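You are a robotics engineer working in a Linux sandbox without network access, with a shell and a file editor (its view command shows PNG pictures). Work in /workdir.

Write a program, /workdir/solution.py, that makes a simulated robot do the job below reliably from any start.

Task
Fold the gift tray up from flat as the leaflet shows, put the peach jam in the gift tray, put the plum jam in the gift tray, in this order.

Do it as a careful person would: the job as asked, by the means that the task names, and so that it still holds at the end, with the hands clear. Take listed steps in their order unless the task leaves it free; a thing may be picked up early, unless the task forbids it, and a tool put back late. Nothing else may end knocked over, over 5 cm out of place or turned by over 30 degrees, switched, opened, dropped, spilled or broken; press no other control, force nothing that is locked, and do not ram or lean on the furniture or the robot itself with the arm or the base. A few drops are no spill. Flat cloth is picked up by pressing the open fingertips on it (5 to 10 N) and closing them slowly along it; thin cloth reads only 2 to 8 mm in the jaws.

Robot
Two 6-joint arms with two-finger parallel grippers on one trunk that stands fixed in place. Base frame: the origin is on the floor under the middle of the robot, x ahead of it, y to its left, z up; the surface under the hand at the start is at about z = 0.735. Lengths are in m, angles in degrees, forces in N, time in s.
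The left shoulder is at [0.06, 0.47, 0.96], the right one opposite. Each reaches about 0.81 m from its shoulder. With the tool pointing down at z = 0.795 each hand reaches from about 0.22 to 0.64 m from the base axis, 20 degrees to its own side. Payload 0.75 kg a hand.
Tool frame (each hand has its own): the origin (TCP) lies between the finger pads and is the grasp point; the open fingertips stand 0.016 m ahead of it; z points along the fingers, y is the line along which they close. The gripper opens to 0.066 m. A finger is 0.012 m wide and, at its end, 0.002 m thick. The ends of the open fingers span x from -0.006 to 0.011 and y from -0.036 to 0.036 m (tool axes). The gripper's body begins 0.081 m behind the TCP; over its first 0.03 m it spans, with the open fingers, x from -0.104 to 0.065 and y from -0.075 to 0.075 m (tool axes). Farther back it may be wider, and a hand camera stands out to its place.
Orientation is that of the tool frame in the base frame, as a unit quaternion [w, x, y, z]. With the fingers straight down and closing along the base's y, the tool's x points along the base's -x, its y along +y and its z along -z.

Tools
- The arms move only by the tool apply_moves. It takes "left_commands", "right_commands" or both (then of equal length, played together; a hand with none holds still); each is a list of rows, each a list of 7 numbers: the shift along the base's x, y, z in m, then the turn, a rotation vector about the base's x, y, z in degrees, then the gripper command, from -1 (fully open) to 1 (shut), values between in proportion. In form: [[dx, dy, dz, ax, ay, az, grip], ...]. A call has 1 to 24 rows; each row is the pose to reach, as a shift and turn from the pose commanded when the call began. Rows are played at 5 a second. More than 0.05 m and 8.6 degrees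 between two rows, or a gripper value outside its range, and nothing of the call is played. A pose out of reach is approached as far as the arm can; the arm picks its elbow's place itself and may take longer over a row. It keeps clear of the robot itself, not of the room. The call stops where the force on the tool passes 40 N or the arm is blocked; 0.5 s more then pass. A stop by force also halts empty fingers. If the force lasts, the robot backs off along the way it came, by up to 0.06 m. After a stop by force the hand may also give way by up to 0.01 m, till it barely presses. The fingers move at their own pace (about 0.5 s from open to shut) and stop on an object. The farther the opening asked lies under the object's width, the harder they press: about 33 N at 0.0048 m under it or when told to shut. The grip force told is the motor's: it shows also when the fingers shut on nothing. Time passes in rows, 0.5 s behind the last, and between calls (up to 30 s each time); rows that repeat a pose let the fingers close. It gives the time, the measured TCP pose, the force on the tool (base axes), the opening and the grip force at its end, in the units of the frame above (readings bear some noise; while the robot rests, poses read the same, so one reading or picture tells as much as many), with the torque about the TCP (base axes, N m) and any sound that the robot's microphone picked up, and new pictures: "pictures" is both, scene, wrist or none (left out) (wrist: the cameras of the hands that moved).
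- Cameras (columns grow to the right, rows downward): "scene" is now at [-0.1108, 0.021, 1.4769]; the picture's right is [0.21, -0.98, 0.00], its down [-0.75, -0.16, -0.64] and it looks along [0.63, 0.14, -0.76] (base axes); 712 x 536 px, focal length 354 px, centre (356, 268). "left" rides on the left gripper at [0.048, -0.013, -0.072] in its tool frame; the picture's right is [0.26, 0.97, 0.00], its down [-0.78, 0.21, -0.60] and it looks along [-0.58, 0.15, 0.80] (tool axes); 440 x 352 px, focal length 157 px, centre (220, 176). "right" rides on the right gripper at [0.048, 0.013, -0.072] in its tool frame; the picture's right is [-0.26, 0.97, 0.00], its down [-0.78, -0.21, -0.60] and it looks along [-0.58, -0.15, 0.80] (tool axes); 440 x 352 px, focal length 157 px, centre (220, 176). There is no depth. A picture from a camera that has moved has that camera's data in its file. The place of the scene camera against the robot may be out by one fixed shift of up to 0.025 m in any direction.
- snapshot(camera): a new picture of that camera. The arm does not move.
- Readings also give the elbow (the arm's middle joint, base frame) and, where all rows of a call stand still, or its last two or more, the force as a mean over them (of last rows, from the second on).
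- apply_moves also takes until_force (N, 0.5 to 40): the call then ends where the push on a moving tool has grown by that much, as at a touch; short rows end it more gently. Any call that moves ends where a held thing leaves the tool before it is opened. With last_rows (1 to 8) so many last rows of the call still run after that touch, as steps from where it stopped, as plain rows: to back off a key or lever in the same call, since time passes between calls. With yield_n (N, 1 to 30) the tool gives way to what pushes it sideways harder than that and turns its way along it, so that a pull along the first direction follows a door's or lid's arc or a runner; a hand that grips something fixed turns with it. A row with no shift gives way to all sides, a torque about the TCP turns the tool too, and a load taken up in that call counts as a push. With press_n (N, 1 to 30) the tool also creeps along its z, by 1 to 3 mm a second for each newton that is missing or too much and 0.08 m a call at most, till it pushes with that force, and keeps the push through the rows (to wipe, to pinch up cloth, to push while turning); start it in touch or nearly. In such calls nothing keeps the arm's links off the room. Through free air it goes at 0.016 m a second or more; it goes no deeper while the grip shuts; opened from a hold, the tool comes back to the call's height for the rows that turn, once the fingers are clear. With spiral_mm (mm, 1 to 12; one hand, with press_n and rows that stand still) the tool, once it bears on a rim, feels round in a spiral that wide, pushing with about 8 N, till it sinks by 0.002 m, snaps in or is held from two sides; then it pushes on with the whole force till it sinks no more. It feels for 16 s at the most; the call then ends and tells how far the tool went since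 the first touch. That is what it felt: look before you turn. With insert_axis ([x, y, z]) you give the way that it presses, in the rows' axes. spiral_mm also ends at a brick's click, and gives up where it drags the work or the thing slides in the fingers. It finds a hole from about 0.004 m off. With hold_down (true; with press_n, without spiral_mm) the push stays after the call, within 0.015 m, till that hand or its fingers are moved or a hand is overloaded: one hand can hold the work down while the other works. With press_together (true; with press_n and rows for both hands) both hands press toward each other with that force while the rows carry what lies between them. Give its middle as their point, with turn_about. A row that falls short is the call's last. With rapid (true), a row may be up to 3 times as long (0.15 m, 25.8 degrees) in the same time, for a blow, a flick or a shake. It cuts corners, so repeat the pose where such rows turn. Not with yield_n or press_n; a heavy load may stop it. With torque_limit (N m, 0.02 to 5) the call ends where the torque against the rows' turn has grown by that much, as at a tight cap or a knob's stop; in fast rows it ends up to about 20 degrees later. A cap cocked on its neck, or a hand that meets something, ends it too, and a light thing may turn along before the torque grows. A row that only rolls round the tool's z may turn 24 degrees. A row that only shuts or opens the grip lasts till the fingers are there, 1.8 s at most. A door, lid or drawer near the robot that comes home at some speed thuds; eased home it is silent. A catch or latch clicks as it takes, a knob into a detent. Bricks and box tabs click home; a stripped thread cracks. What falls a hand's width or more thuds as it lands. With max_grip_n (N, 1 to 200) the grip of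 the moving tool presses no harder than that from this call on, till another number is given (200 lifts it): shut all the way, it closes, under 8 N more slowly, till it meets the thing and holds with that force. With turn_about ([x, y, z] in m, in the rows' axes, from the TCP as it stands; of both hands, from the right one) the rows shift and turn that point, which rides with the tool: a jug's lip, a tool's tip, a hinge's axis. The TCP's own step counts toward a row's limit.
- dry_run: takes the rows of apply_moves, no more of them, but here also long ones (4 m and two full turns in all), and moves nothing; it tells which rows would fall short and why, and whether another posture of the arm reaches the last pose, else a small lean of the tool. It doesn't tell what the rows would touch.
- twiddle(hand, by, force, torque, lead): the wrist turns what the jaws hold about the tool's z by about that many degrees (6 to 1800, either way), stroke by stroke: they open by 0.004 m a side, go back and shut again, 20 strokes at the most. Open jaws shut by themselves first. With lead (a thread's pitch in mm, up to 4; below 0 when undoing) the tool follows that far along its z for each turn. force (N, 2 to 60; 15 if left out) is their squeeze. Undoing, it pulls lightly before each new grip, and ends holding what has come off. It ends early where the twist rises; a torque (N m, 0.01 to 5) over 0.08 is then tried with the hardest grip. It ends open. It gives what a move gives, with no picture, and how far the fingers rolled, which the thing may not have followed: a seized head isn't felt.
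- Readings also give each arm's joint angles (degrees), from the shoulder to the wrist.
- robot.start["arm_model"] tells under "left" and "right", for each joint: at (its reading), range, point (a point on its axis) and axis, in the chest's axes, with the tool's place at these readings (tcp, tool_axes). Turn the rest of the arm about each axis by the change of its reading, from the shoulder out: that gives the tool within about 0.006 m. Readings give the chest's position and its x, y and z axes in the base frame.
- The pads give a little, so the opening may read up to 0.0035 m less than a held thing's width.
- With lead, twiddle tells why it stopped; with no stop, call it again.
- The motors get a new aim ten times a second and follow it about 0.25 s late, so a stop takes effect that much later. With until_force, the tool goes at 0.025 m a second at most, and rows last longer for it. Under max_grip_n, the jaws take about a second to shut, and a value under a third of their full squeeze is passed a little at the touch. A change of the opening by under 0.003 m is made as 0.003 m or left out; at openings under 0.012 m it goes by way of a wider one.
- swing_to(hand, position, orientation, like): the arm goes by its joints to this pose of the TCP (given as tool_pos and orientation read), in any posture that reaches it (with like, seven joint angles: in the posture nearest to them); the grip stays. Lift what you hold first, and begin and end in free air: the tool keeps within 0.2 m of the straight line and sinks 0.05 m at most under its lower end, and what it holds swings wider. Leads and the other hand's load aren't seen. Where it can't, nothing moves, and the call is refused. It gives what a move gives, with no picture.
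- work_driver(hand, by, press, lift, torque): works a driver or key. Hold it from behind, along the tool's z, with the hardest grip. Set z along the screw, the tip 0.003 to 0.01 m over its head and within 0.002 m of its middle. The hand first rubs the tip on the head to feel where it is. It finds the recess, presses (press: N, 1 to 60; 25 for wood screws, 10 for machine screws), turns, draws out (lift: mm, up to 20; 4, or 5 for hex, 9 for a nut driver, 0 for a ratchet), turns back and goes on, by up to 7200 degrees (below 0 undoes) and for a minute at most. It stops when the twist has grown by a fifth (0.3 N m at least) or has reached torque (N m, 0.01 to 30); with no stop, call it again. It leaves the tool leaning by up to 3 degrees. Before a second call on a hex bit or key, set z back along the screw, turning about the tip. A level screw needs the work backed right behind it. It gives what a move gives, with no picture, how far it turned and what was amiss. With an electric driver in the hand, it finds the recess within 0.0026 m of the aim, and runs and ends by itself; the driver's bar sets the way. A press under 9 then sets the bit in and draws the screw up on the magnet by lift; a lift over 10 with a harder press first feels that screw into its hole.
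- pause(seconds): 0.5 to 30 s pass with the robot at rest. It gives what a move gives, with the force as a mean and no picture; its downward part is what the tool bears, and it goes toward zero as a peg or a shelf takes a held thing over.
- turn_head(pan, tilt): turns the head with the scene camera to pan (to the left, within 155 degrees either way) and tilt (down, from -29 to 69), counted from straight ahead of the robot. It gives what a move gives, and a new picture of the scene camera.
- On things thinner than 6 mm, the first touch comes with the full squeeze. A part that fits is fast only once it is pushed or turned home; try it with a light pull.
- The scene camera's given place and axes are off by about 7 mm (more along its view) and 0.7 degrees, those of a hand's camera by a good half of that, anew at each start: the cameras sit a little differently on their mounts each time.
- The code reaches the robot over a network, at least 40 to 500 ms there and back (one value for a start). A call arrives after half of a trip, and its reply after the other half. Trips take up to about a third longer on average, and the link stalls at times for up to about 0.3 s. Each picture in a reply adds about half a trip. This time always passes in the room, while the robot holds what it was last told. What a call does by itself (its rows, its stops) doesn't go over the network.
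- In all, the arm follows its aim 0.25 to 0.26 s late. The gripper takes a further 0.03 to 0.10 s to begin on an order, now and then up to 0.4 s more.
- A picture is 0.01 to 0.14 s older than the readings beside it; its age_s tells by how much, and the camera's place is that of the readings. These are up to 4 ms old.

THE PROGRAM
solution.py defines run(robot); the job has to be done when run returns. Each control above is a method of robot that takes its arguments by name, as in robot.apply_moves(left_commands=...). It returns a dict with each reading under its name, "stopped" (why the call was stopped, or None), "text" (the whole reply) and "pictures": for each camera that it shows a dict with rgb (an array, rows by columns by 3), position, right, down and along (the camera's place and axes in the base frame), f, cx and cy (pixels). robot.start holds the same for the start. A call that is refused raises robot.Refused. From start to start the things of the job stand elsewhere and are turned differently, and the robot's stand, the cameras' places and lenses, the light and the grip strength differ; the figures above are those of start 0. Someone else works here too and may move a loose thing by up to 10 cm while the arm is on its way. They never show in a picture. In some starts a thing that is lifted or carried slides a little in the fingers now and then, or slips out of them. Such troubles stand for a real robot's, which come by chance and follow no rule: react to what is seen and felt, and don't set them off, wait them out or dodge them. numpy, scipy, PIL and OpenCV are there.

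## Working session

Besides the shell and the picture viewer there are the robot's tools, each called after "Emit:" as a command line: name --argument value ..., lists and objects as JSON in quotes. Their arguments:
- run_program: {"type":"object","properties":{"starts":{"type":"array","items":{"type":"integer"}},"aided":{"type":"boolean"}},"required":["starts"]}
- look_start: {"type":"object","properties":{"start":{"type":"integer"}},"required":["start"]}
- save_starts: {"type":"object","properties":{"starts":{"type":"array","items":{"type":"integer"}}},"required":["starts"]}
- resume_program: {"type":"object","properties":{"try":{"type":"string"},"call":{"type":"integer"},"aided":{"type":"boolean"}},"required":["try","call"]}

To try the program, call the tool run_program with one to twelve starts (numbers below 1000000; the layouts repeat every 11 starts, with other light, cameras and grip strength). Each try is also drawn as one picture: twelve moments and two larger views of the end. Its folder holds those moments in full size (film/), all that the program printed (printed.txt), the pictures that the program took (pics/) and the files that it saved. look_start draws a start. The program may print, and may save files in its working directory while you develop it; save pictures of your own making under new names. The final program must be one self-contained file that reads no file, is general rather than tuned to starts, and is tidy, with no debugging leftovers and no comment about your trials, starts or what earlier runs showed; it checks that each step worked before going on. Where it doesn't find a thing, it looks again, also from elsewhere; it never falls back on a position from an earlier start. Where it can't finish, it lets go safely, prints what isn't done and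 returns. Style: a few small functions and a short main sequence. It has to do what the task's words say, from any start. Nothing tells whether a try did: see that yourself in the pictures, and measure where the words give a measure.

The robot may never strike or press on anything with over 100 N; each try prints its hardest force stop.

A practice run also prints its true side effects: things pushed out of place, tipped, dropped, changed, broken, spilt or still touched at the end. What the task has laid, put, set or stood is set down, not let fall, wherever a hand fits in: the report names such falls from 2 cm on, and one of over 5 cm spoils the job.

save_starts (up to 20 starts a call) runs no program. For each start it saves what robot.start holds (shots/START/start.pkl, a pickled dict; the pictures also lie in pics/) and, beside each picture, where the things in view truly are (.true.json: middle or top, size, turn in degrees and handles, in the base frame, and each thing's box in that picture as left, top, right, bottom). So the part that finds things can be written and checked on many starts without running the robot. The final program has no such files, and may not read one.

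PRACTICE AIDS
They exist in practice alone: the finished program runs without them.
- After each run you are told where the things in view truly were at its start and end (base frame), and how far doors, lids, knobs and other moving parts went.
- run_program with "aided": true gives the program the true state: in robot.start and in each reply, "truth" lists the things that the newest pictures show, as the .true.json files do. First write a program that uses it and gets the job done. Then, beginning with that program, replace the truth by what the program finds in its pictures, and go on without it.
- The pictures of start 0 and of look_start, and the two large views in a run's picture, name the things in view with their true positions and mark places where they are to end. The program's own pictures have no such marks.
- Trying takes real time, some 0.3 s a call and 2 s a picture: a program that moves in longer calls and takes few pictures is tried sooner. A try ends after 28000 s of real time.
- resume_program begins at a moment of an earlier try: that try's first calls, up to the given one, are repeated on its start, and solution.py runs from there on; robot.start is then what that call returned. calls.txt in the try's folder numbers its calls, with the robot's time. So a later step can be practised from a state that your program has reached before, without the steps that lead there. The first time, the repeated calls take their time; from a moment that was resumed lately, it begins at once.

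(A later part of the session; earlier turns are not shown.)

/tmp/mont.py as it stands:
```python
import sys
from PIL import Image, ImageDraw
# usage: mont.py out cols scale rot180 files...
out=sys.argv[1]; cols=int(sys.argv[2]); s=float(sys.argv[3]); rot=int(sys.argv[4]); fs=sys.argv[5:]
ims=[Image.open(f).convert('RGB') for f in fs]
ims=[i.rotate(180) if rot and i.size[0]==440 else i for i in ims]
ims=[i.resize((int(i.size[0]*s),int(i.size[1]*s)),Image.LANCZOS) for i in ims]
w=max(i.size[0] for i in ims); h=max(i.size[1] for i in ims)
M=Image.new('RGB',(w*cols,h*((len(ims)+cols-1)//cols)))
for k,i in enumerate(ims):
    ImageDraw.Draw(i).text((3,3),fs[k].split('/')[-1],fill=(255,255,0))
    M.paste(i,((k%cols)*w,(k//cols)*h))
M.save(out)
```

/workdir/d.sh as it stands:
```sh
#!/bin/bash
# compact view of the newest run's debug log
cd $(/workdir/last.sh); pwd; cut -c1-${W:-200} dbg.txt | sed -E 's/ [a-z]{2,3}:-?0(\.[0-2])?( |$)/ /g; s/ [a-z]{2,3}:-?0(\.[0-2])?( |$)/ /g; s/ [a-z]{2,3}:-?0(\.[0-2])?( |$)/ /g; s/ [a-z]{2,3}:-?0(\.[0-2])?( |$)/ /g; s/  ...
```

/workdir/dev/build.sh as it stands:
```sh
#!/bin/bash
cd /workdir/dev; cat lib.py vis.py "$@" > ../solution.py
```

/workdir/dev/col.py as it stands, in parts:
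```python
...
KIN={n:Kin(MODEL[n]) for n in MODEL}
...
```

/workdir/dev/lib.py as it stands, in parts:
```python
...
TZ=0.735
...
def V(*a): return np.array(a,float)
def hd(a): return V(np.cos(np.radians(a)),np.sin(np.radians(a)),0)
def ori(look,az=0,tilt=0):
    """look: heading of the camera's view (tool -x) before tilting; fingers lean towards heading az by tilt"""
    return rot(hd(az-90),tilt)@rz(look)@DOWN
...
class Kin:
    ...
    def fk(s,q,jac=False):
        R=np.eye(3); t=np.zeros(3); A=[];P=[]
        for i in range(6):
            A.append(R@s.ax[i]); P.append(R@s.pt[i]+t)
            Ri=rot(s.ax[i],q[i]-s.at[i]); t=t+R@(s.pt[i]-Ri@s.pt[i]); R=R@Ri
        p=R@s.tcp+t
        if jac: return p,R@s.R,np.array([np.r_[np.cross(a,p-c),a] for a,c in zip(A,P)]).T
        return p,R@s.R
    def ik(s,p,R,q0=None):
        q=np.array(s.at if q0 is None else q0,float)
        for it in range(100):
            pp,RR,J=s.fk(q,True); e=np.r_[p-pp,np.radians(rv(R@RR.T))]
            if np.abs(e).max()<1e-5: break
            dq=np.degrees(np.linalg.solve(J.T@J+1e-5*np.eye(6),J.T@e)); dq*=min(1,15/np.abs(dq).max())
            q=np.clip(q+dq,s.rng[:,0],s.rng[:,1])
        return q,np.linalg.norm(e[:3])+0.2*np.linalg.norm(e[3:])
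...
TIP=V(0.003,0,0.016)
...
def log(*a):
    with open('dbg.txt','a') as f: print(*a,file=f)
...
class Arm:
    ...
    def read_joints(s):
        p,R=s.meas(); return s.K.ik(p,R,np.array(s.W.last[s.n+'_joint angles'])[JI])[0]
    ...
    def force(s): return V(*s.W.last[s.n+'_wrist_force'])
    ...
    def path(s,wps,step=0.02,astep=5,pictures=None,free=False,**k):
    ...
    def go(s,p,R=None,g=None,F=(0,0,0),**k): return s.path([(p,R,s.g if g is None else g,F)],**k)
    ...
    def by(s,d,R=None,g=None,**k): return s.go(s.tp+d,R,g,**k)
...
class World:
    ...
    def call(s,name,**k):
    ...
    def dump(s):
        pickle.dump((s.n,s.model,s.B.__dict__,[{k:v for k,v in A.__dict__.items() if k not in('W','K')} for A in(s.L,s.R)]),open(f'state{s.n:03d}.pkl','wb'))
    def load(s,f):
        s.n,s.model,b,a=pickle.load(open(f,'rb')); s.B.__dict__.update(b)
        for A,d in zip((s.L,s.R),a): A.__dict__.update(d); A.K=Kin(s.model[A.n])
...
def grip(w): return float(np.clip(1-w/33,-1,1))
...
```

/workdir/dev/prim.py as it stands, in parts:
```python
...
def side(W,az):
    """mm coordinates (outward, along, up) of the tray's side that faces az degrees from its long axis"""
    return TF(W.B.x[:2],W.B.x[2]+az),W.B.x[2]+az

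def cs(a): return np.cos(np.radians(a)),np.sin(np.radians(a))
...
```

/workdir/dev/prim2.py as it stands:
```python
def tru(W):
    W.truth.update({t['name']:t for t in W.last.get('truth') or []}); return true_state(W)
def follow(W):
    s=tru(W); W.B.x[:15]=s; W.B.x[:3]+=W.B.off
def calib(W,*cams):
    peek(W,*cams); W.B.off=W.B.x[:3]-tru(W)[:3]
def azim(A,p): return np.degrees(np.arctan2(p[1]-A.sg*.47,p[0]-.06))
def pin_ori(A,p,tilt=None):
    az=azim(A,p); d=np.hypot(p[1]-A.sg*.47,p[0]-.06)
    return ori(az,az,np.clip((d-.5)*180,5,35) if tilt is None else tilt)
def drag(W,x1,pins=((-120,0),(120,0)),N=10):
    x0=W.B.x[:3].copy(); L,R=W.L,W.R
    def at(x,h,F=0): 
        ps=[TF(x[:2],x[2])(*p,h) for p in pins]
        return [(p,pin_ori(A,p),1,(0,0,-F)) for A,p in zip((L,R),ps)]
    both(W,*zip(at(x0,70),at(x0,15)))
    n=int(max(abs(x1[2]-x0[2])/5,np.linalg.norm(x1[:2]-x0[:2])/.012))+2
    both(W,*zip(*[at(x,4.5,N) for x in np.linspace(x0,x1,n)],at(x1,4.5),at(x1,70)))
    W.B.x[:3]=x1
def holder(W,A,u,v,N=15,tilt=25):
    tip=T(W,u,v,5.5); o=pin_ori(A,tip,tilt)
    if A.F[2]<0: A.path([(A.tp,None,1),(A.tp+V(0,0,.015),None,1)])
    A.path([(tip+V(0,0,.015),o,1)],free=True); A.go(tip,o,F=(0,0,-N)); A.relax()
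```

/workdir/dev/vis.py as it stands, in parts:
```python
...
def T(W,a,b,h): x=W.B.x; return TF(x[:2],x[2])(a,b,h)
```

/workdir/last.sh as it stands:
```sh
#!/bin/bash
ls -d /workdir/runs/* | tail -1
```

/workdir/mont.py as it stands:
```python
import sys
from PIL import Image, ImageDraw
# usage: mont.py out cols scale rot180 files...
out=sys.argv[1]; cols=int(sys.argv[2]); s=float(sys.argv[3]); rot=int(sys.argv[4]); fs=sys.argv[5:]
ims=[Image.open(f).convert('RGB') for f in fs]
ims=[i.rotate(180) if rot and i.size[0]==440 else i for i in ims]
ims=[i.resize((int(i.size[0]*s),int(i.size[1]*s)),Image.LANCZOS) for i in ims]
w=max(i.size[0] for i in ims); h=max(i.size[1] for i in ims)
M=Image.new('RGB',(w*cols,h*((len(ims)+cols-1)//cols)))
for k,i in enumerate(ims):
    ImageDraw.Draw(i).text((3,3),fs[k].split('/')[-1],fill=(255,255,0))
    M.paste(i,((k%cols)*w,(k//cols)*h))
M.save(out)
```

Emit:
resume_program --try "021_start0" --call 17 --aided true

```text
start 0: the program crashed; ended at 34 s after 6 calls; force stops 1, the hardest at 48 N; side effects: gift tray is still touched; picture: runs/022_start0/film.png
truly, at the start (base frame, m): gift tray middle [0.42, -0.012, 0.736], turned -66.0 degrees; peach jam middle [0.559, 0.241, 0.782], turned 71.0 degrees; gift tray inside top [0.423, -0.01, 0.738], turned -66.0 degrees; plum jam middle [0.461, 0.292, 0.782], turned 51.0 degrees; gift tray front wall middle [0.344, -0.047, 0.736], turned to -0.0 degrees (shut 90.0, open 0.0); gift tray right front ear middle [0.393, -0.15, 0.736], turned to -0.0 degrees (shut 90.0, open 0.0); gift tray left front ear middle [0.298, 0.058, 0.736], turned to -0.0 degrees (shut 90.0, open 0.0); gift tray right outer wall middle [0.469, -0.121, 0.736], turned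 to 0.0 degrees (shut 90.0, open 0.0); gift tray left outer wall middle [0.37, 0.097, 0.736], turned to 0.0 degrees (shut 90.0, open 0.0); gift tray right wall top middle [0.482, -0.148, 0.736], turned to -0.0 degrees (shut 90.0, open 0.0); gift tray back wall middle [0.495, 0.022, 0.736], turned to -0.0 degrees (shut 90.0, open 0.0); gift tray left wall top middle [0.358, 0.124, 0.736], turned to -0.0 degrees (shut 90.0, open 0.0); gift tray right inner wall middle [0.494, -0.175, 0.736], turned to -0.0 degrees (shut 90.0, open 0.0); gift tray right back ear middle [0.542, -0.083, 0.736], turned to -0.0 degrees (shut 90.0, open 0.0); gift tray left back ear middle [0.447, 0.126, 0.736], turned to 0.0 degrees (shut 90.0, open 0.0); gift tray left inner wall middle [0.345, 0.151, 0.736], turned to -0.0 degrees (shut 90.0, open 0.0)
truly, at the end (base frame, m): gift tray middle [0.425, -0.036, 0.736], turned -15.0 degrees; peach jam middle [0.559, 0.241, 0.782], turned 71.0 degrees; gift tray inside top [0.426, -0.032, 0.738], turned -15.0 degrees; plum jam middle [0.461, 0.292, 0.782], turned 51.0 degrees; gift tray front wall middle [0.404, -0.116, 0.737], turned to 0.1 degrees (shut 90.0, open 0.0); gift tray back wall middle [0.445, 0.045, 0.737], turned to 0.4 degrees (shut 90.0, open 0.0); gift tray left back ear middle [0.334, 0.072, 0.737], turned to 0.3 degrees (shut 90.0, open 0.0); gift tray left outer wall middle [0.308, -0.005, 0.737], turned to 0.4 degrees (shut 90.0, open 0.0); gift tray left front ear middle [0.293, -0.086, 0.737], turned to 0.1 degrees (shut 90.0, open 0.0); gift tray left wall top middle [0.279, 0.002, 0.737], turned to 0.8 degrees (shut 90.0, open 0.0); gift tray right front ear middle [0.515, -0.143, 0.737], turned to 0.2 degrees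 (shut 90.0, open 0.0); gift tray right back ear middle [0.556, 0.015, 0.737], turned to 0.2 degrees (shut 90.0, open 0.0); gift tray right outer wall middle [0.541, -0.066, 0.737], turned to 0.1 degrees (shut 90.0, open 0.0); gift tray left inner wall middle [0.251, 0.009, 0.738], turned to -0.0 degrees (shut 90.0, open 0.0); gift tray right wall top middle [0.57, -0.073, 0.737], turned to 0.7 degrees (shut 90.0, open 0.0); gift tray right inner wall middle [0.598, -0.08, 0.737], turned to -0.0 degrees (shut 90.0, open 0.0)
truly, parts that move: gift tray front wall turns from 90 (shut) to 0 (open) degrees: -0 at the start, -0 to 0.1 on the way, 0.1 at the end; gift tray right front ear turns from 90 (shut) to 0 (open) degrees: -0 at the start, -0 to 0.2 on the way, 0.2 at the end; gift tray left front ear turns from 90 (shut) to 0 (open) degrees: -0 at the start, -0 to 0.1 on the way, 0.1 at the end; gift tray right outer wall turns from 90 (shut) to 0 (open) degrees: 0 at the start, 0 to 0.1 on the way, 0.1 at the end; gift tray left outer wall turns from 90 (shut) to 0 (open) degrees: 0 at the start, 0 to 0.4 on the way, 0.4 at the end; gift tray right wall top turns from 90 (shut) to 0 (open) degrees: -0 at the start, -0 to 0.7 on the way, 0.7 at the end; gift tray back wall turns from 90 (shut) to 0 (open) degrees: -0 at the start, -0 to 0.4 on the way, 0.4 at the end; gift tray left wall top turns from 90 (shut) to 0 (open) degrees: -0 at the start, -0 to 0.8 on the way, 0.8 at the end
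Traceback (most recent call last):
  File "solution.py", line 489, in run
    trial(W,*a)
    ~~~~~^^^^^^
  File "solution.py", line 471, in trial
    R.path([(*f(118,0),D),(*f(110-pre,0),D)],step=.005); rec('touch')
    ~~~~~~^^^^^^^^^^^^^^^^^^^^^^^^^^^^^^^^^^^^^^^^^^^^^
  File "solution.py", line 105, in path
    if not s.took(ch[-1],r,free): break
           ~~~~~~^^^^^^^^^^^^^^^
  File "solution.py", line 92, in took
    s.report(); raise RuntimeError('stopped')
                ^^^^^^^^^^^^^^^^^^^^^^^^^^^^^
RuntimeError: stopped
```

```bash
cd /workdir; W=260 ./d.sh 'TRIAL|rest|UNREA|stopped'
```

```text
/workdir/runs/022_start0
#23 r aim [-20 -83 25] d [2.7 -7.7 0.1] F [0 0 2] w 66.0 g 0.0 | [425 -36] -15 stopped in row 7 (right hand): the force on the tool passed its limit at 48 N (the readings are from after the
23 34.2 s apply_moves
           ~~~~~~^^^^^^^^^^^^^^^
  File "solution.py", line 92, in took
    s.report(); raise RuntimeError('stopped')
                ^^^^^^^^^^^^^^^^^^^^^^^^^^^^^
RuntimeError: stopped
```

```bash
cd /workdir; W=260 ./d.sh | head; ls runs/022_start0/film; python3 mont.py /tmp/v/a.png 2 1 0 $(ls runs/022_start0/film/* | tail -2)
```

```text
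/workdir/runs/022_start0
#18 l aim [-20 40 40] d [0.8 0.1 -0.2] F [0 0 4] w 0.0 g 24.9 | [424 -35] -15 
#19 l aim [-20 35 20] d [-0.4 0.3 -0.9] F [-9 8 5] w 0.0 g 24.4 | [424 -35] -15 
#20 l aim [-20 35 6] d [-2.5 1.1 0.4] F [-5 3 20] w 0.0 g 23.9 | [425 -36] -15 
#21 l aim [-20 35 6] d [-2.5 1. 0.4] F [6 -5 14] w 0.0 g 24.2 | [425 -36] -15 
#22 r aim [-20 -97 40] d [0.7 1. 0.9] F [2 2 3] w 66.0 g 0.0 | [425 -36] -15 
#23 r aim [-20 -83 25] d [2.7 -7.7 0.1] F [0 0 2] w 66.0 g 0.0 | [425 -36] -15 stopped in row 7 (right hand): the force on the tool passed its limit at 48 N (the readings are from after the
23 34.2 s apply_moves
           ~~~~~~^^^^^^^^^^^^^^^
  File "solution.py", line 92, in took
00_0s.png
01_9s.png
02_9s.png
03_14s.png
04_19s.png
05_19s.png
06_24s.png
07_24s.png
08_24s.png
09_30s.png
10_30s.png
11_34s.png
```

View /tmp/v/a.png

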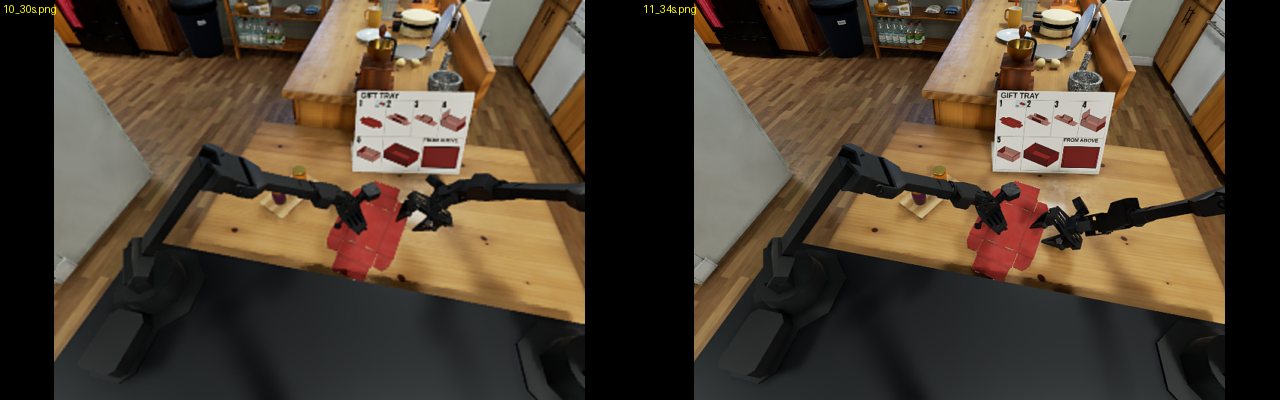

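```bash
cd /workdir/dev; cat > /tmp/q.py <<'EOF'
exec(open('/workdir/dev/col.py').read())
K=KIN['right']
for al in (0,15,25,35,45,55):
    o=ori(-15,-105,-al); tip=V(.425,-.036,TZ)+hd(-105)*.087+V(0,0,.025)
    q,e=K.ik(tip-o@TIP,o,[50,40,80,0,50,50]); J=K.fk(q,True)[2]; Ji=np.linalg.inv(J.T)
    print(al,np.round(q),round(e,4)); print(np.round(Ji[:3]*V(1.5,2.9,3,.25,.5,.2),1))
EOF
python3 /tmp/q.py
```

```text
0 [45. 42. 83.  0. 56. 60.] 0.0
[[ -2.2   5.8 -11.9  -0.    1.   -0.3]
 [  2.1   5.9 -12.   -0.    1.    0.3]
 [  0.   -5.6  -0.5  -0.    1.1   0. ]]
15 [42. 35. 97. 14. 36. 46.] 0.0
[[ -2.3   5.2 -10.9  -0.    1.   -0.2]
 [  2.5   4.7  -9.7  -0.3   0.6   0.5]
 [ -0.   -6.4  -0.3  -0.2   1.1   0.2]]
25 [ 39.  33. 105.  35.  26.  24.] 0.0
[[ -2.3   4.9 -10.5  -0.4   1.    0.1]
 [  2.8   4.   -8.6  -0.6   0.2   0.9]
 [ -0.   -7.1   0.1  -0.7   1.    0.6]]
35 [ 36.  33. 111.  72.  22. -14.] 0.0
[[ -2.3   4.6 -10.4  -1.2   0.7   0.8]
 [  3.1   3.3  -7.6  -0.6  -0.4   0.9]
 [ -0.   -7.8   0.8  -1.4   0.4   1.2]]
45 [ 33.  34. 116. 103.  29. -47.] 0.0
[[ -2.3   4.  -10.3  -1.3   0.1   0.9]
 [  3.4   2.7  -6.8   0.   -0.7   0.4]
 [ -0.   -8.5   1.6  -1.1  -0.3   1. ]]
55 [ 31.  38. 119. 119.  41. -65.] 0.0
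[[ -2.2   3.3 -10.3  -1.   -0.3   0.7]
 [  3.7   2.   -6.1   0.4  -0.7   0.2]
 [ -0.   -9.2   2.6  -0.6  -0.6   0.6]]
```

```bash
cd /workdir/dev; cat > e16.py <<'EOF'
def run(robot):
    W=World(robot); L,R=W.L,W.R; B=W.B
    W.load('/workdir/runs/021_start0/state017.pkl')
    L.go(T(W,-20,40,40),pin_ori(L,T(W,-20,40,0),25),g=1)
    follow(W); holder(W,L,-20,35,18)
    al=45; follow(W); yaw=W.B.x[2]
    P,az=side(W,-90); e=hd(az); s=-20
    o=ori(yaw,az,-al); y=o[:,1]*np.sign(o[:,1]@e); h0=2*cs(al)[1]
    f=lambda r,h,w=66:(P(r,s,h+h0)-y*w/2000,o,-1)
    R.go(*f(120,15),free=True); calib(W,'right','left')
    P,az=side(W,-90)
    for r,h,F in [(120,15,0),(120,10,0),(120,5,0),(120,0,5),(116,0,5),(112,0,5),(109,0,5),(106,0,5),(103,0,5),(100,0,5)]:
        R.go(*f(r,h),F=(0,0,-F)); log('      q',np.round(R.read_joints(),1),'cmd-q',np.round(R.K.ik(R.p,R.R,R.q)[0]-R.read_joints(),1),R.s,W.last['right_wrist_torque'])
EOF
./build.sh prim.py prim2.py e16.py
```

```text
(no output)
```

Emit:
resume_program --try "021_start0" --call 17 --aided true

```text
start 0: the program ran to its end; ended at 42 s after 17 calls; force stops 0; side effects: gift tray is still touched; gift tray front is still touched; picture: runs/023_start0/film.png
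truly, at the start (base frame, m): gift tray middle [0.42, -0.012, 0.736], turned -66.0 degrees; peach jam middle [0.559, 0.241, 0.782], turned 71.0 degrees; gift tray inside top [0.423, -0.01, 0.738], turned -66.0 degrees; plum jam middle [0.461, 0.292, 0.782], turned 51.0 degrees; gift tray front wall middle [0.344, -0.047, 0.736], turned to -0.0 degrees (shut 90.0, open 0.0); gift tray right front ear middle [0.393, -0.15, 0.736], turned to -0.0 degrees (shut 90.0, open 0.0); gift tray left front ear middle [0.298, 0.058, 0.736], turned to -0.0 degrees (shut 90.0, open 0.0); gift tray right outer wall middle [0.469, -0.121, 0.736], turned to 0.0 degrees (shut 90.0, open 0.0); gift tray left outer wall middle [0.37, 0.097, 0.736], turned to 0.0 degrees (shut 90.0, open 0.0); gift tray right wall top middle [0.482, -0.148, 0.736], turned to -0.0 degrees (shut 90.0, open 0.0); gift tray back wall middle [0.495, 0.022, 0.736], turned to -0.0 degrees (shut 90.0, open 0.0); gift tray left wall top middle [0.358, 0.124, 0.736], turned to -0.0 degrees (shut 90.0, open 0.0); gift tray right inner wall middle [0.494, -0.175, 0.736], turned to -0.0 degrees (shut 90.0, open 0.0); gift tray right back ear middle [0.542, -0.083, 0.736], turned to -0.0 degrees (shut 90.0, open 0.0); gift tray left back ear middle [0.447, 0.126, 0.736], turned to 0.0 degrees (shut 90.0, open 0.0); gift tray left inner wall middle [0.345, 0.151, 0.736], turned to -0.0 degrees (shut 90.0, open 0.0)
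truly, at the end (base frame, m): gift tray middle [0.426, -0.033, 0.736], turned -14.0 degrees; peach jam middle [0.559, 0.241, 0.782], turned 71.0 degrees; gift tray inside top [0.427, -0.03, 0.738], turned -14.0 degrees; plum jam middle [0.461, 0.292, 0.782], turned 51.0 degrees; gift tray front wall middle [0.406, -0.114, 0.737], turned to 0.0 degrees (shut 90.0, open 0.0); gift tray back wall middle [0.446, 0.047, 0.737], turned to 0.4 degrees (shut 90.0, open 0.0); gift tray left back ear middle [0.335, 0.074, 0.737], turned to 0.2 degrees (shut 90.0, open 0.0); gift tray left outer wall middle [0.31, -0.004, 0.737], turned to 0.2 degrees (shut 90.0, open 0.0); gift tray left front ear middle [0.295, -0.085, 0.737], turned to 0.1 degrees (shut 90.0, open 0.0); gift tray right front ear middle [0.517, -0.141, 0.737], turned to 0.2 degrees (shut 90.0, open 0.0); gift tray left wall top middle [0.281, 0.003, 0.737], turned to 0.8 degrees (shut 90.0, open 0.0); gift tray right back ear middle [0.557, 0.018, 0.737], turned to 0.2 degrees (shut 90.0, open 0.0); gift tray right outer wall middle [0.542, -0.063, 0.737], turned to 0.0 degrees (shut 90.0, open 0.0); gift tray left inner wall middle [0.252, 0.011, 0.737], turned to -0.0 degrees (shut 90.0, open 0.0); gift tray right wall top middle [0.571, -0.07, 0.737], turned to 0.7 degrees (shut 90.0, open 0.0); gift tray right inner wall middle [0.6, -0.077, 0.737], turned to -0.0 degrees (shut 90.0, open 0.0)
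truly, parts that move: gift tray front wall turns from 90 (shut) to 0 (open) degrees: -0 at the start, -0 to 0.1 on the way, 0 at the end; gift tray right front ear turns from 90 (shut) to 0 (open) degrees: -0 at the start, -0 to 0.2 on the way, 0.2 at the end; gift tray left front ear turns from 90 (shut) to 0 (open) degrees: -0 at the start, -0 to 0.1 on the way, 0.1 at the end; gift tray right outer wall turns from 90 (shut) to 0 (open) degrees: 0 at the start, 0 to 0.1 on the way, 0 at the end; gift tray left outer wall turns from 90 (shut) to 0 (open) degrees: 0 at the start, 0 to 0.2 on the way, 0.2 at the end; gift tray right wall top turns from 90 (shut) to 0 (open) degrees: -0 at the start, -0 to 0.7 on the way, 0.7 at the end; gift tray back wall turns from 90 (shut) to 0 (open) degrees: -0 at the start, -0 to 0.4 on the way, 0.4 at the end; gift tray left wall top turns from 90 (shut) to 0 (open) degrees: -0 at the start, -0 to 0.8 on the way, 0.8 at the end
```

```bash
cd /workdir; W=260 ./d.sh | tail -n +6
```

```text
#22 r aim [-20 -97 40] d [0.2 1.2 0.9] F [1 1 4] w 66.0 g 0.1 | [425 -36] -15 
 LOOK ('right', 'left') 239 407 [424.5 -38.5] -15.0 [-0.7 0.1 -0.4 -0.1 2.2 3.1] [0.2 -0.5 0.1 1.4 -1.1 1.2]
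 TRUTH | [425 -36] -15 
 tip in tray right [-18.4 -94.9 41.]
 tip in tray left [-20.7 36.7 5.9]
#25 r aim [-20 -97 40] d [0.5 0.1 -0.8] F [6 6 -3] w 66.0 g 0.2 | [425 -36] -15 
 q [35.3 29.8 121.9 106.3 26.2 -52.6] cmd-q [0.1 -1.6 0.3 0.4 0. -0.3] [1. -0.2766 1. 1. -1. -1.] [0.09, 0.05, 0.08]
#26 r aim [-20 -97 35] d [-1.5 0.4 -0.5] F [-6 -7 6] w 66.0 g 0.0 | [425 -36] -15 
 q [35.3 30.7 122. 107.8 27. -54.4] cmd-q [0.1 -0.3 -0.5 0.3 0.1 -0.] [1. 1. -0.1709 1. 1. -1.] [-0.15, -0.04, -0.05]
#27 r aim [-20 -97 30] d [0.1 1.9 1.6] F [-5 -7 6] w 66.0 g 0.1 | [425 -36] -15 
 q [35.2 31.4 121.6 108.7 27.1 -55.3] cmd-q [0.1 -0.1 -0.7 0.6 0.2 -0.6] [1. 1. -1. 1. 1. -1.] [-0.11, -0.03, 0.01]
#28 r aim [-20 -97 25] d [0.5 1.1 0.5] F [-5 -11 13] w 66.0 g 0.0 | [425 -36] -15 
 q [35.2 32.4 121.5 110.1 27.1 -56.8] cmd-q [0.1 0.2 -0.6 0.3 0.1 -0.5] [1. 1. -1. 1. 1. -1.] [-0.36, 0.18, 0.01]
#29 r aim [-20 -93 25] d [0.8 -2.6 0.2] F [-9 -20 19] w 65.6 g 0.1 | [425 -36] -15 
 q [35.3 32.4 121.2 109.3 26.8 -55.8] cmd-q [0.5 0.5 -1. 0.2 -0.5 -0.3] [1. 1. -1. -1. -1. 1.] [-0.24, 0.43, -0.02]
#30 r aim [-20 -89 25] d [1.9 -4.9 0.4] F [-12 -25 22] w 65.6 g 0.1 | [425 -36] -15 
 q [35.5 32.5 120.7 108.6 26.4 -54.6] cmd-q [0.7 0.7 -1.2 0.6 -0.4 -0.8] [1. 1. -1. -1. -1. 1.] [-0.48, 0.55, 0.0]
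#31 r aim [-20 -86 25] d [2.9 -4.8 0.4] F [-8 -22 18] w 66.0 g 0.0 | [425 -36] -15 
 q [35.7 32.7 120.1 108.5 26.1 -54.5] cmd-q [0.8 0.6 -1.1 0.5 -0.4 -0.4] [1. 1. -1. -1. -1. 1.] [-0.38, 0.44, -0.01]
#32 r aim [-20 -83 25] d [4.6 -5.2 0.3] F [-9 -24 20] w 66.0 g 0.0 | [425 -36] -15 
 q [35.9 32.9 119.4 108.1 25.7 -53.6] cmd-q [0.9 0.6 -1. 0.7 -0.2 -0.7] [1. 1. -1. -1. -1. 1.] [-0.41, 0.41, 0.02]
#33 r aim [-20 -80 25] d [5.2 -5.8 0.2] F [-6 -19 15] w 66.0 g 0.0 | [425 -36] -15 
 q [36.1 33.1 118.9 107.6 25.3 -52.8] cmd-q [1. 0.7 -1. 1. -0.1 -1.] [1. 1. -1. -1. -1. 1.] [-0.21, 0.29, 0.11]
#34 r aim [-20 -77 25] d [6.6 -5.9 0.4] F [-5 -18 15] w 66.0 g 0.0 | [426 -33] -14 
 q [36.3 33.4 118.3 107.6 25.2 -52.7] cmd-q [1.1 0.6 -1. 0.7 -0.2 -0.5] [1. 1. -1. -1. -1. 1.] [-0.21, 0.33, 0.13]
34 42.0 s apply_moves
```

```bash
cd /workdir/dev; cat >> prim2.py <<'EOF'
def edge_lift(W,A,az,hinge,Ln,s=0,al=12,G=6,Fin=10,ts=(4,8,12,16,20,25,30,35,40),idx=4):
    P,az=side(W,az); e=hd(az); yaw=W.B.x[2]
    o=ori(az+A.sg*-90,az,-al); y=o[:,1]*np.sign(o[:,1]@e); h0=2*cs(al)[1]
    f=lambda r,h,w=66:(P(r,s,h+h0)-y*w/2000,o)
    out=[]
    def rec(): out.append('%.1f/%.0f/%.0f'%(tru(W)[idx],W.last[A.n+'_gripper_width']*1000,A.force()[2]))
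    A.go(*f(hinge+Ln+5,15),g=-1,free=True,max_grip_n=200)
    A.go(*f(hinge+Ln+5,0),F=(0,0,-4),step=.008); rec()
    A.go(*f(hinge+Ln+5,0),g=1,F=(0,0,-4),max_grip_n=G); rec()
    for t in ts:
        A.go(*f(hinge+Ln*cs(t)[0],1+Ln*cs(t)[1],50),1,-Fin*e); rec()
        if W.last[A.n+'_gripper_width']<0.003: break
    A.go(A.tp,g=-1,max_grip_n=200); A.path([(A.tp+e*.015,None,-1),(A.tp+e*.03+V(0,0,.01),None,-1)]); rec()
    log('LIFT',al,G,':',' '.join(out))
def wall_push(W,A,az,hinge,Ln,t0,t1,s=0,al=15,w=24,idx=4,r=40):
    P,az=side(W,az); e=hd(az); g=grip(w)
    o=ori(az+A.sg*-90,az,-al); y=o[:,1]*np.sign(o[:,1]@e)
    f=lambda r,h:(P(r,s,h)-y*w/2000,o,g)
    at=lambda t:f(hinge+r*cs(t)[0]+1.5*cs(t)[1],1.5+r*cs(t)[1]-1.5*cs(t)[0])
    c,n=cs(t0); h0=max(3,Ln*n-12)
    A.path([f(hinge+Ln*c+30,h0+10),f(hinge+Ln*c+8,h0)],free=True)
    A.path([f(hinge+(Ln-5)*c,h0+3)]+[at(t) for t in np.linspace(t0+15,t1,int((t1-t0)/6)+1)],step=.01); a=tru(W)[idx]; F=A.force()
    A.path([at(t) for t in np.linspace(t1,max(t1-70,30),8)],step=.01); b=tru(W)[idx]
    log('PUSH',t1,'reached',a,'back',b,F)
EOF
cat > e17.py <<'EOF'
def run(robot):
    W=World(robot); L,R=W.L,W.R; B=W.B
    W.load('/workdir/runs/021_start0/state017.pkl')
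    L.go(T(W,-20,40,40),pin_ori(L,T(W,-20,40,0),25),g=1)
    for k in range(3):
        follow(W); holder(W,L,-20,35,24)
        edge_lift(W,R,-90,56.5,53.5,s=-20)
        if tru(W)[4]>10: break
    W.dump()
    for t1 in (60,90,105,120):
        follow(W); wall_push(W,R,-90,56.5,53.5,B.x[4],t1,s=40)
    W.dump()
EOF
./build.sh prim.py prim2.py e17.py
```

```text
(no output)
```

Emit:
resume_program --try "021_start0" --call 17 --aided true

```text
start 0: the program crashed; ended at 78 s after 38 calls; force stops 1, the hardest at 40 N; side effects: gift tray is still touched; gift tray front is still touched; picture: runs/024_start0/film.png
truly, at the start (base frame, m): gift tray middle [0.42, -0.012, 0.736], turned -66.0 degrees; peach jam middle [0.559, 0.241, 0.782], turned 71.0 degrees; gift tray inside top [0.423, -0.01, 0.738], turned -66.0 degrees; plum jam middle [0.461, 0.292, 0.782], turned 51.0 degrees; gift tray front wall middle [0.344, -0.047, 0.736], turned to -0.0 degrees (shut 90.0, open 0.0); gift tray right front ear middle [0.393, -0.15, 0.736], turned to -0.0 degrees (shut 90.0, open 0.0); gift tray left front ear middle [0.298, 0.058, 0.736], turned to -0.0 degrees (shut 90.0, open 0.0); gift tray right outer wall middle [0.469, -0.121, 0.736], turned to 0.0 degrees (shut 90.0, open 0.0); gift tray left outer wall middle [0.37, 0.097, 0.736], turned to 0.0 degrees (shut 90.0, open 0.0); gift tray right wall top middle [0.482, -0.148, 0.736], turned to -0.0 degrees (shut 90.0, open 0.0); gift tray back wall middle [0.495, 0.022, 0.736], turned to -0.0 degrees (shut 90.0, open 0.0); gift tray left wall top middle [0.358, 0.124, 0.736], turned to -0.0 degrees (shut 90.0, open 0.0); gift tray right inner wall middle [0.494, -0.175, 0.736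], turned to -0.0 degrees (shut 90.0, open 0.0); gift tray right back ear middle [0.542, -0.083, 0.736], turned to -0.0 degrees (shut 90.0, open 0.0); gift tray left back ear middle [0.447, 0.126, 0.736], turned to 0.0 degrees (shut 90.0, open 0.0); gift tray left inner wall middle [0.345, 0.151, 0.736], turned to -0.0 degrees (shut 90.0, open 0.0)
truly, at the end (base frame, m): gift tray middle [0.437, -0.02, 0.737], turned -5.0 degrees; peach jam middle [0.559, 0.241, 0.782], turned 71.0 degrees; gift tray inside top [0.437, -0.016, 0.738], turned -5.0 degrees; plum jam middle [0.461, 0.292, 0.782], turned 51.0 degrees; gift tray back wall middle [0.444, 0.063, 0.737], turned to 1.1 degrees (shut 90.0, open 0.0); gift tray front wall middle [0.43, -0.101, 0.748], turned to 24.6 degrees (shut 90.0, open 0.0); gift tray right front ear middle [0.545, -0.109, 0.747], turned to 0.2 degrees (shut 90.0, open 0.0); gift tray left back ear middle [0.33, 0.071, 0.737], turned to 0.4 degrees (shut 90.0, open 0.0); gift tray left outer wall middle [0.317, -0.01, 0.737], turned to 0.5 degrees (shut 90.0, open 0.0); gift tray left wall top middle [0.288, -0.008, 0.737], turned to 0.5 degrees (shut 90.0, open 0.0); gift tray right back ear middle [0.558, 0.052, 0.737], turned to 0.4 degrees (shut 90.0, open 0.0); gift tray right outer wall middle [0.557, -0.03, 0.737], turned to 0.5 degrees (shut 90.0, open 0.0); gift tray left front ear middle [0.316, -0.09, 0.747], turned to 0.1 degrees (shut 90.0, open 0.0); gift tray left inner wall middle [0.259, -0.005, 0.738], turned to -0.0 degrees (shut 90.0, open 0.0); gift tray right wall top middle [0.586, -0.032, 0.737], turned to 0.3 degrees (shut 90.0, open 0.0); gift tray right inner wall middle [0.616, -0.035, 0.737], turned to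 -0.0 degrees (shut 90.0, open 0.0)
truly, parts that move: gift tray front wall turns from 90 (shut) to 0 (open) degrees: -0 at the start, -0 to 58 on the way, 24.6 at the end; gift tray right front ear turns from 90 (shut) to 0 (open) degrees: -0 at the start, -0 to 0.2 on the way, 0.2 at the end; gift tray left front ear turns from 90 (shut) to 0 (open) degrees: -0 at the start, -0 to 0.1 on the way, 0.1 at the end; gift tray right outer wall turns from 90 (shut) to 0 (open) degrees: 0 at the start, 0 to 0.5 on the way, 0.5 at the end; gift tray left outer wall turns from 90 (shut) to 0 (open) degrees: 0 at the start, 0 to 0.8 on the way, 0.5 at the end; gift tray right wall top turns from 90 (shut) to 0 (open) degrees: -0 at the start, -0 to 0.7 on the way, 0.3 at the end; gift tray back wall turns from 90 (shut) to 0 (open) degrees: -0 at the start, -0 to 2.6 on the way, 1.1 at the end; gift tray left wall top turns from 90 (shut) to 0 (open) degrees: -0 at the start, -0 to 0.8 on the way, 0.5 at the end
Traceback (most recent call last):
  File "solution.py", line 496, in run
    follow(W); wall_push(W,R,-90,56.5,53.5,B.x[4],t1,s=40)
               ~~~~~~~~~^^^^^^^^^^^^^^^^^^^^^^^^^^^^^^^^^^
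  File "solution.py", line 483, in wall_push
    A.path([f(hinge+(Ln-5)*c,h0+3)]+[at(t) for t in np.linspace(t0+15,t1,int((t1-t0)/6)+1)],step=.01); a=tru(W)[idx]; F=A.force()
    ~~~~~~^^^^^^^^^^^^^^^^^^^^^^^^^^^^^^^^^^^^^^^^^^^^^^^^^^^^^^^^^^^^^^^^^^^^^^^^^^^^^^^^^^^^^^^^^^^
  File "solution.py", line 105, in path
    if not s.took(ch[-1],r,free): break
           ~~~~~~^^^^^^^^^^^^^^^
  File "solution.py", line 92, in took
    s.report(); raise RuntimeError('stopped')
                ^^^^^^^^^^^^^^^^^^^^^^^^^^^^^
RuntimeError: stopped
```

```bash
cd /workdir; W=220 ./d.sh | tail -n +3
```

```text
#19 l aim [-20 35 20] d [-0.4 0.3 -0.9] F [-9 8 5] w 0.0 g 24.4 | [424 -35] -15 
#20 l aim [-20 35 6] d [-2.8 1.7 0.5] F [-4 2 25] w 0.0 g 23.9 | [424 -35] -15 
#21 l aim [-20 35 6] d [-2.8 1.5 0.4] F [3 -1 16] w 0.0 g 24.0 | [424 -35] -15 
#22 r aim [-20 -83 22] d [0.4 0.8 0.4] F [-6 -11 2] w 66.0 g 0.0 | [424 -35] -15 
#23 r aim [-20 -83 7] d [-0.2 0.3 -0.1] F [-4 -8 10] w 66.0 g 0.0 | [424 -35] -15 
#24 r aim [-20 -83 7] d [0.6 -1.7 -1.9] F [-4 -11 11] w 49.2 g 3.9 | [425 -35] -14 
#25 r aim [-20 -85 10] d [0.9 -0.6 -4.3] F [7 6 -8] w 45.6 g 3.7 | [425 -35] -14 
#26 r aim [-20 -85 14] d [2.2 -2.6 -5.1] F [2 -5 -9] w 39.2 g 3.6 | [426 -33] -14 fw:4.5
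#27 r aim [-20 -84 18] d [2.6 -3.4 -6.6] F [0 -9 -9] w 37.2 g 4.8 | [426 -33] -14 fw:7.1
#28 r aim [-20 -84 21] d [3.2 -3.3 -7.] F [0 -10 -11] w 37.2 g 5.5 | [427 -32] -14 fw:10
#29 r aim [-20 -82 25] d [3.8 -4.4 -7.4] F [0 -12 -10] w 37.2 g 4.8 | [427 -32] -14 tilt1 fw:11.3
#30 r aim [-20 -80 29] d [3.7 -5.1 -6.9] F [1 -13 -10] w 37.2 g 5.5 | [427 -32] -14 tilt2 bw:1.9 fw:13.3
#31 r aim [-20 -78 33] d [3.9 -6.5 -8.2] F [0 -13 -10] w 37.6 g 5.7 | [427 -32] -14 tilt3 bw:2.6 fw:14.5
#32 r aim [-20 -76 37] d [5.2 -6. -7.1] F [-1 -14 -10] w 37.6 g 5.6 | [428 -31] -13 tilt2 bw:2.4 fw:21.3
#33 r aim [-20 -73 41] d [0.4 9.5 6.4] F [-2 -2 -6] w 24.8 g 0.0 | [428 -30] -13 bw:1.3 fw:6.2
#34 r aim [-20 -73 41] d [1. 5.5 6.2] F [5 10 -4] w 65.6 g 0.0 | [428 -30] -13 bw:1.3 fw:6.2
#35 r aim [-20 -103 51] d [-0.3 0.7 -1.4] F [6 12 -5] w 65.6 g 0.1 | [428 -30] -13 bw:1.3 fw:6.2
LIFT 12 6 : 0.1/66/10 -0.0/49/11 0.2/46/-8 4.5/39/-9 7.1/37/-9 10.0/37/-11 11.3/37/-10 13.3/37/-10 14.5/38/-10 21.3/38/-10 6.2/25/-6 6.2/66/-5
#36 l aim [-22 30 20] d [0.5 1.9 0.2] F [10 -6 -7] w 0.0 g 24.3 | [429 -31] -13 bw:1.3 fw:6.2
#37 l aim [-20 35 20] d [-0.9 0.2 0.6] F [12 -11 -6] w 0.0 g 24.6 | [429 -31] -13 bw:1.3 fw:6.2
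#38 l aim [-20 35 6] d [-3.1 4.4 0.8] F [-10 8 27] w 0.0 g 24.2 | [429 -32] -13 bw:1.3 fw:6.2
#39 l aim [-20 35 6] d [-3.2 4.3 0.7] F [-2 2 21] w 0.0 g 25.0 | [429 -32] -13 bw:1.3 fw:6.2
#40 r aim [-20 -83 22] d [0.1 0.6 0.9] F [-6 -10 4] w 65.6 g 0.0 | [429 -32] -13 bw:1.3 fw:6.2
#41 r aim [-20 -83 7] d [-0.8 1.1 0.2] F [-4 -5 10] w 66.0 g 0.8 | [429 -32] -13 bw:1.3 fw:6.2
#42 r aim [-20 -83 7] d [0.2 -2.5 -1.7] F [-5 -11 11] w 49.2 g 3.3 | [429 -32] -13 bw:1.3 fw:6
#43 r aim [-20 -85 10] d [0.4 -0.9 -3.3] F [5 3 -6] w 46.0 g 3.8 | [429 -32] -13 bw:1.3 fw:7.6
#44 r aim [-20 -85 14] d [0.9 -1.7 -2.8] F [1 -5 -7] w 43.2 g 4.6 | [430 -31] -13 bw:1.3 fw:12.5
#45 r aim [-20 -84 18] d [1.6 -2.2 -3.7] F [-2 -11 -8] w 41.2 g 5.3 | [430 -31] -12 bw:1.3 fw:16
#46 r aim [-20 -84 21] d [1.7 -2.2 -4.2] F [-2 -10 -9] w 41.2 g 4.0 | [430 -31] -12 bw:1.3 fw:19.4
#47 r aim [-20 -82 25] d [2.2 -2.4 -4.3] F [-2 -11 -8] w 41.2 g 4.2 | [431 -31] -12 bw:1.3 fw:22.3
#48 r aim [-20 -80 29] d [2.4 -2.7 -5.5] F [-1 -13 -8] w 41.2 g 5.2 | [431 -31] -12 tilt1 bw:1.3 fw:25
#49 r aim [-20 -78 33] d [2.6 -2.7 -4.9] F [-2 -11 -8] w 41.2 g 4.7 | [431 -31] -12 tilt1 bw:1.3 fw:30.5
#50 r aim [-20 -76 37] d [2.5 -0.3 -2.1] F [-2 -10 -7] w 41.2 g 3.7 | [431 -31] -12 bw:1.3 fw:40.5
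#51 r aim [-20 -73 41] d [3. 2.1 2.] F [0 -6 -5] w 27.6 g 1.6 | [431 -30] -12 bw:1.3 fw:58
#52 r aim [-20 -73 41] d [-0.1 4.3 3.6] F [2 3 -6] w 66.0 g 0.0 | [431 -30] -12 bw:1.3 fw:25.6
#53 r aim [-20 -103 51] d [0.3 0.3 -2.1] F [6 11 -5] w 66.0 g 0.1 | [431 -31] -12 bw:1.3 fw:25.6
LIFT 12 6 : 6.2/66/10 6.0/49/11 7.6/46/-6 12.5/43/-7 16.0/41/-8 19.4/41/-9 22.3/41/-8 25.0/41/-8 30.5/41/-8 40.5/41/-7 58.0/28/-5 25.6/66/-5
#54 r aim [40 -101 14] d [8.1 -13. -1.6] F [-8 -23 8] w 22.0 g 0.0 | [434 -27] -10 bw:1.3 fw:15.9
#55 r aim [40 -66 38] d [17.2 -34.6 -17.7] F [6 6 1] w 23.6 g 0.0 | [437 -20] -5 fw:24.8 stopped in row 5 (left hand): the force on the tool passed its limit at 40 N (the readings are from after the 
55 77.5 s apply_moves
           ~~~~~~^^^^^^^^^^^^^^^
  File "solution.py", line 92, in took
    s.report(); raise RuntimeError('stopped')
                ^^^^^^^^^^^^^^^^^^^^^^^^^^^^^
RuntimeError: stopped
```

```bash
cd /workdir/dev; python3 - <<'EOF'
s=open('prim2.py').read()
i=s.index('def wall_push')
s=s[:i]+'''def wall_push(W,A,az,hinge,Ln,t0,t1,s=0,al=25,idx=4,r=42,dwell=0):
    P,az=side(W,az); e=hd(az)
    o=ori(az+A.sg*-90,az,-al); y=o[:,1]*np.sign(o[:,1]@e)
    def f(r,h,w): return (P(r,s,h)-y*w/2000,o,grip(w))
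    at=lambda t:f(hinge+r*cs(t)[0]+1.5*cs(t)[1],1.5+r*cs(t)[1]-1.5*cs(t)[0],np.interp(t,(50,80),(66,26)))
    c,n=cs(t0); h0=min(max(3,Ln*n-14),r*n)
    A.path([f(hinge+Ln*c+12,Ln*n+15,66),f(hinge+Ln*c+12,h0,66)],free=True)
    A.path([at(t) for t in np.linspace(t0+15,t1,int((t1-t0)/6)+1)],step=.01); a=tru(W)[idx]; F=A.force()
    if dwell: W.call('pause',seconds=dwell)
    A.path([at(t) for t in np.linspace(t1,max(t1*.3,20),12)],step=.01); b=tru(W)[idx]
    A.path([f(hinge+Ln+12,20,66),f(hinge+Ln+12,70,66)])
    log('PUSH',t1,'reached',a,'back',b,tru(W)[idx],F)
'''
open('prim2.py','w').write(s)
EOF
cat > e18.py <<'EOF'
def run(robot):
    W=World(robot); L,R=W.L,W.R; B=W.B
    W.load('/workdir/runs/024_start0/state053.pkl')
    follow(W); R.by(V(0,-.02,.04)); holder(W,L,-40,30,20,35)
    for t1,d in ((75,0),(90,0),(90,10),(105,0),(120,0),(135,0),(150,0)):
        follow(W); wall_push(W,R,-90,56.5,53.5,B.x[4],t1,s=25,dwell=d)
    W.dump()
EOF
./build.sh prim.py prim2.py e18.py
```

```text
(no output)
```

Emit:
resume_program --try "024_start0" --call 36 --aided true

```text
start 0: the program ran to its end; ended at 146 s after 35 calls; force stops 0; side effects: none; picture: runs/025_start0/film.png
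truly, at the start (base frame, m): gift tray middle [0.42, -0.012, 0.736], turned -66.0 degrees; peach jam middle [0.559, 0.241, 0.782], turned 71.0 degrees; gift tray inside top [0.423, -0.01, 0.738], turned -66.0 degrees; plum jam middle [0.461, 0.292, 0.782], turned 51.0 degrees; gift tray front wall middle [0.344, -0.047, 0.736], turned to -0.0 degrees (shut 90.0, open 0.0); gift tray right front ear middle [0.393, -0.15, 0.736], turned to -0.0 degrees (shut 90.0, open 0.0); gift tray left front ear middle [0.298, 0.058, 0.736], turned to -0.0 degrees (shut 90.0, open 0.0); gift tray right outer wall middle [0.469, -0.121, 0.736], turned to 0.0 degrees (shut 90.0, open 0.0); gift tray left outer wall middle [0.37, 0.097, 0.736], turned to 0.0 degrees (shut 90.0, open 0.0); gift tray right wall top middle [0.482, -0.148, 0.736], turned to -0.0 degrees (shut 90.0, open 0.0); gift tray back wall middle [0.495, 0.022, 0.736], turned to -0.0 degrees (shut 90.0, open 0.0); gift tray left wall top middle [0.358, 0.124, 0.736], turned to -0.0 degrees (shut 90.0, open 0.0); gift tray right inner wall middle [0.494, -0.175, 0.736], turned to -0.0 degrees (shut 90.0, open 0.0); gift tray right back ear middle [0.542, -0.083, 0.736], turned to -0.0 degrees (shut 90.0, open 0.0); gift tray left back ear middle [0.447, 0.126, 0.736], turned to 0.0 degrees (shut 90.0, open 0.0); gift tray left inner wall middle [0.345, 0.151, 0.736], turned to -0.0 degrees (shut 90.0, open 0.0)
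truly, at the end (base frame, m): gift tray middle [0.435, -0.004, 0.737], turned -12.0 degrees; peach jam middle [0.559, 0.241, 0.782], turned 71.0 degrees; gift tray inside top [0.436, 0.0, 0.738], turned -12.0 degrees; plum jam middle [0.461, 0.292, 0.782], turned 51.0 degrees; gift tray left outer wall middle [0.317, 0.022, 0.737], turned to 0.2 degrees (shut 90.0, open 0.0); gift tray front wall middle [0.417, -0.085, 0.739], turned to 6.3 degrees (shut 90.0, open 0.0); gift tray back wall middle [0.452, 0.077, 0.737], turned to 1.2 degrees (shut 90.0, open 0.0); gift tray left wall top middle [0.288, 0.028, 0.737], turned to 0.7 degrees (shut 90.0, open 0.0); gift tray left front ear middle [0.305, -0.059, 0.739], turned to 0.1 degrees (shut 90.0, open 0.0); gift tray left back ear middle [0.34, 0.1, 0.737], turned to 0.4 degrees (shut 90.0, open 0.0); gift tray right front ear middle [0.529, -0.108, 0.739], turned to 0.2 degrees (shut 90.0, open 0.0); gift tray left inner wall middle [0.26, 0.034, 0.737], turned to -0.0 degrees (shut 90.0, open 0.0); gift tray right outer wall middle [0.552, -0.03, 0.736], turned to -0.0 degrees (shut 90.0, open 0.0); gift tray right back ear middle [0.564, 0.051, 0.737], turned to 0.3 degrees (shut 90.0, open 0.0); gift tray right wall top middle [0.581, -0.036, 0.737], turned to 0.5 degrees (shut 90.0, open 0.0); gift tray right inner wall middle [0.61, -0.042, 0.737], turned to -0.0 degrees (shut 90.0, open 0.0)
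truly, parts that move: gift tray front wall turns from 90 (shut) to 0 (open) degrees: -0 at the start, -0 to 21.3 on the way, 6.3 at the end; gift tray right front ear turns from 90 (shut) to 0 (open) degrees: -0 at the start, -0 to 0.2 on the way, 0.2 at the end; gift tray left front ear turns from 90 (shut) to 0 (open) degrees: -0 at the start, -0 to 0.1 on the way, 0.1 at the end; gift tray right outer wall turns from 90 (shut) to 0 (open) degrees: 0 at the start, 0 to 0.2 on the way, -0 at the end; gift tray left outer wall turns from 90 (shut) to 0 (open) degrees: 0 at the start, 0 to 0.8 on the way, 0.2 at the end; gift tray right wall top turns from 90 (shut) to 0 (open) degrees: -0 at the start, -0 to 0.7 on the way, 0.5 at the end; gift tray back wall turns from 90 (shut) to 0 (open) degrees: -0 at the start, -0 to 2.6 on the way, 1.2 at the end; gift tray left wall top turns from 90 (shut) to 0 (open) degrees: -0 at the start, -0 to 0.8 on the way, 0.7 at the end
```

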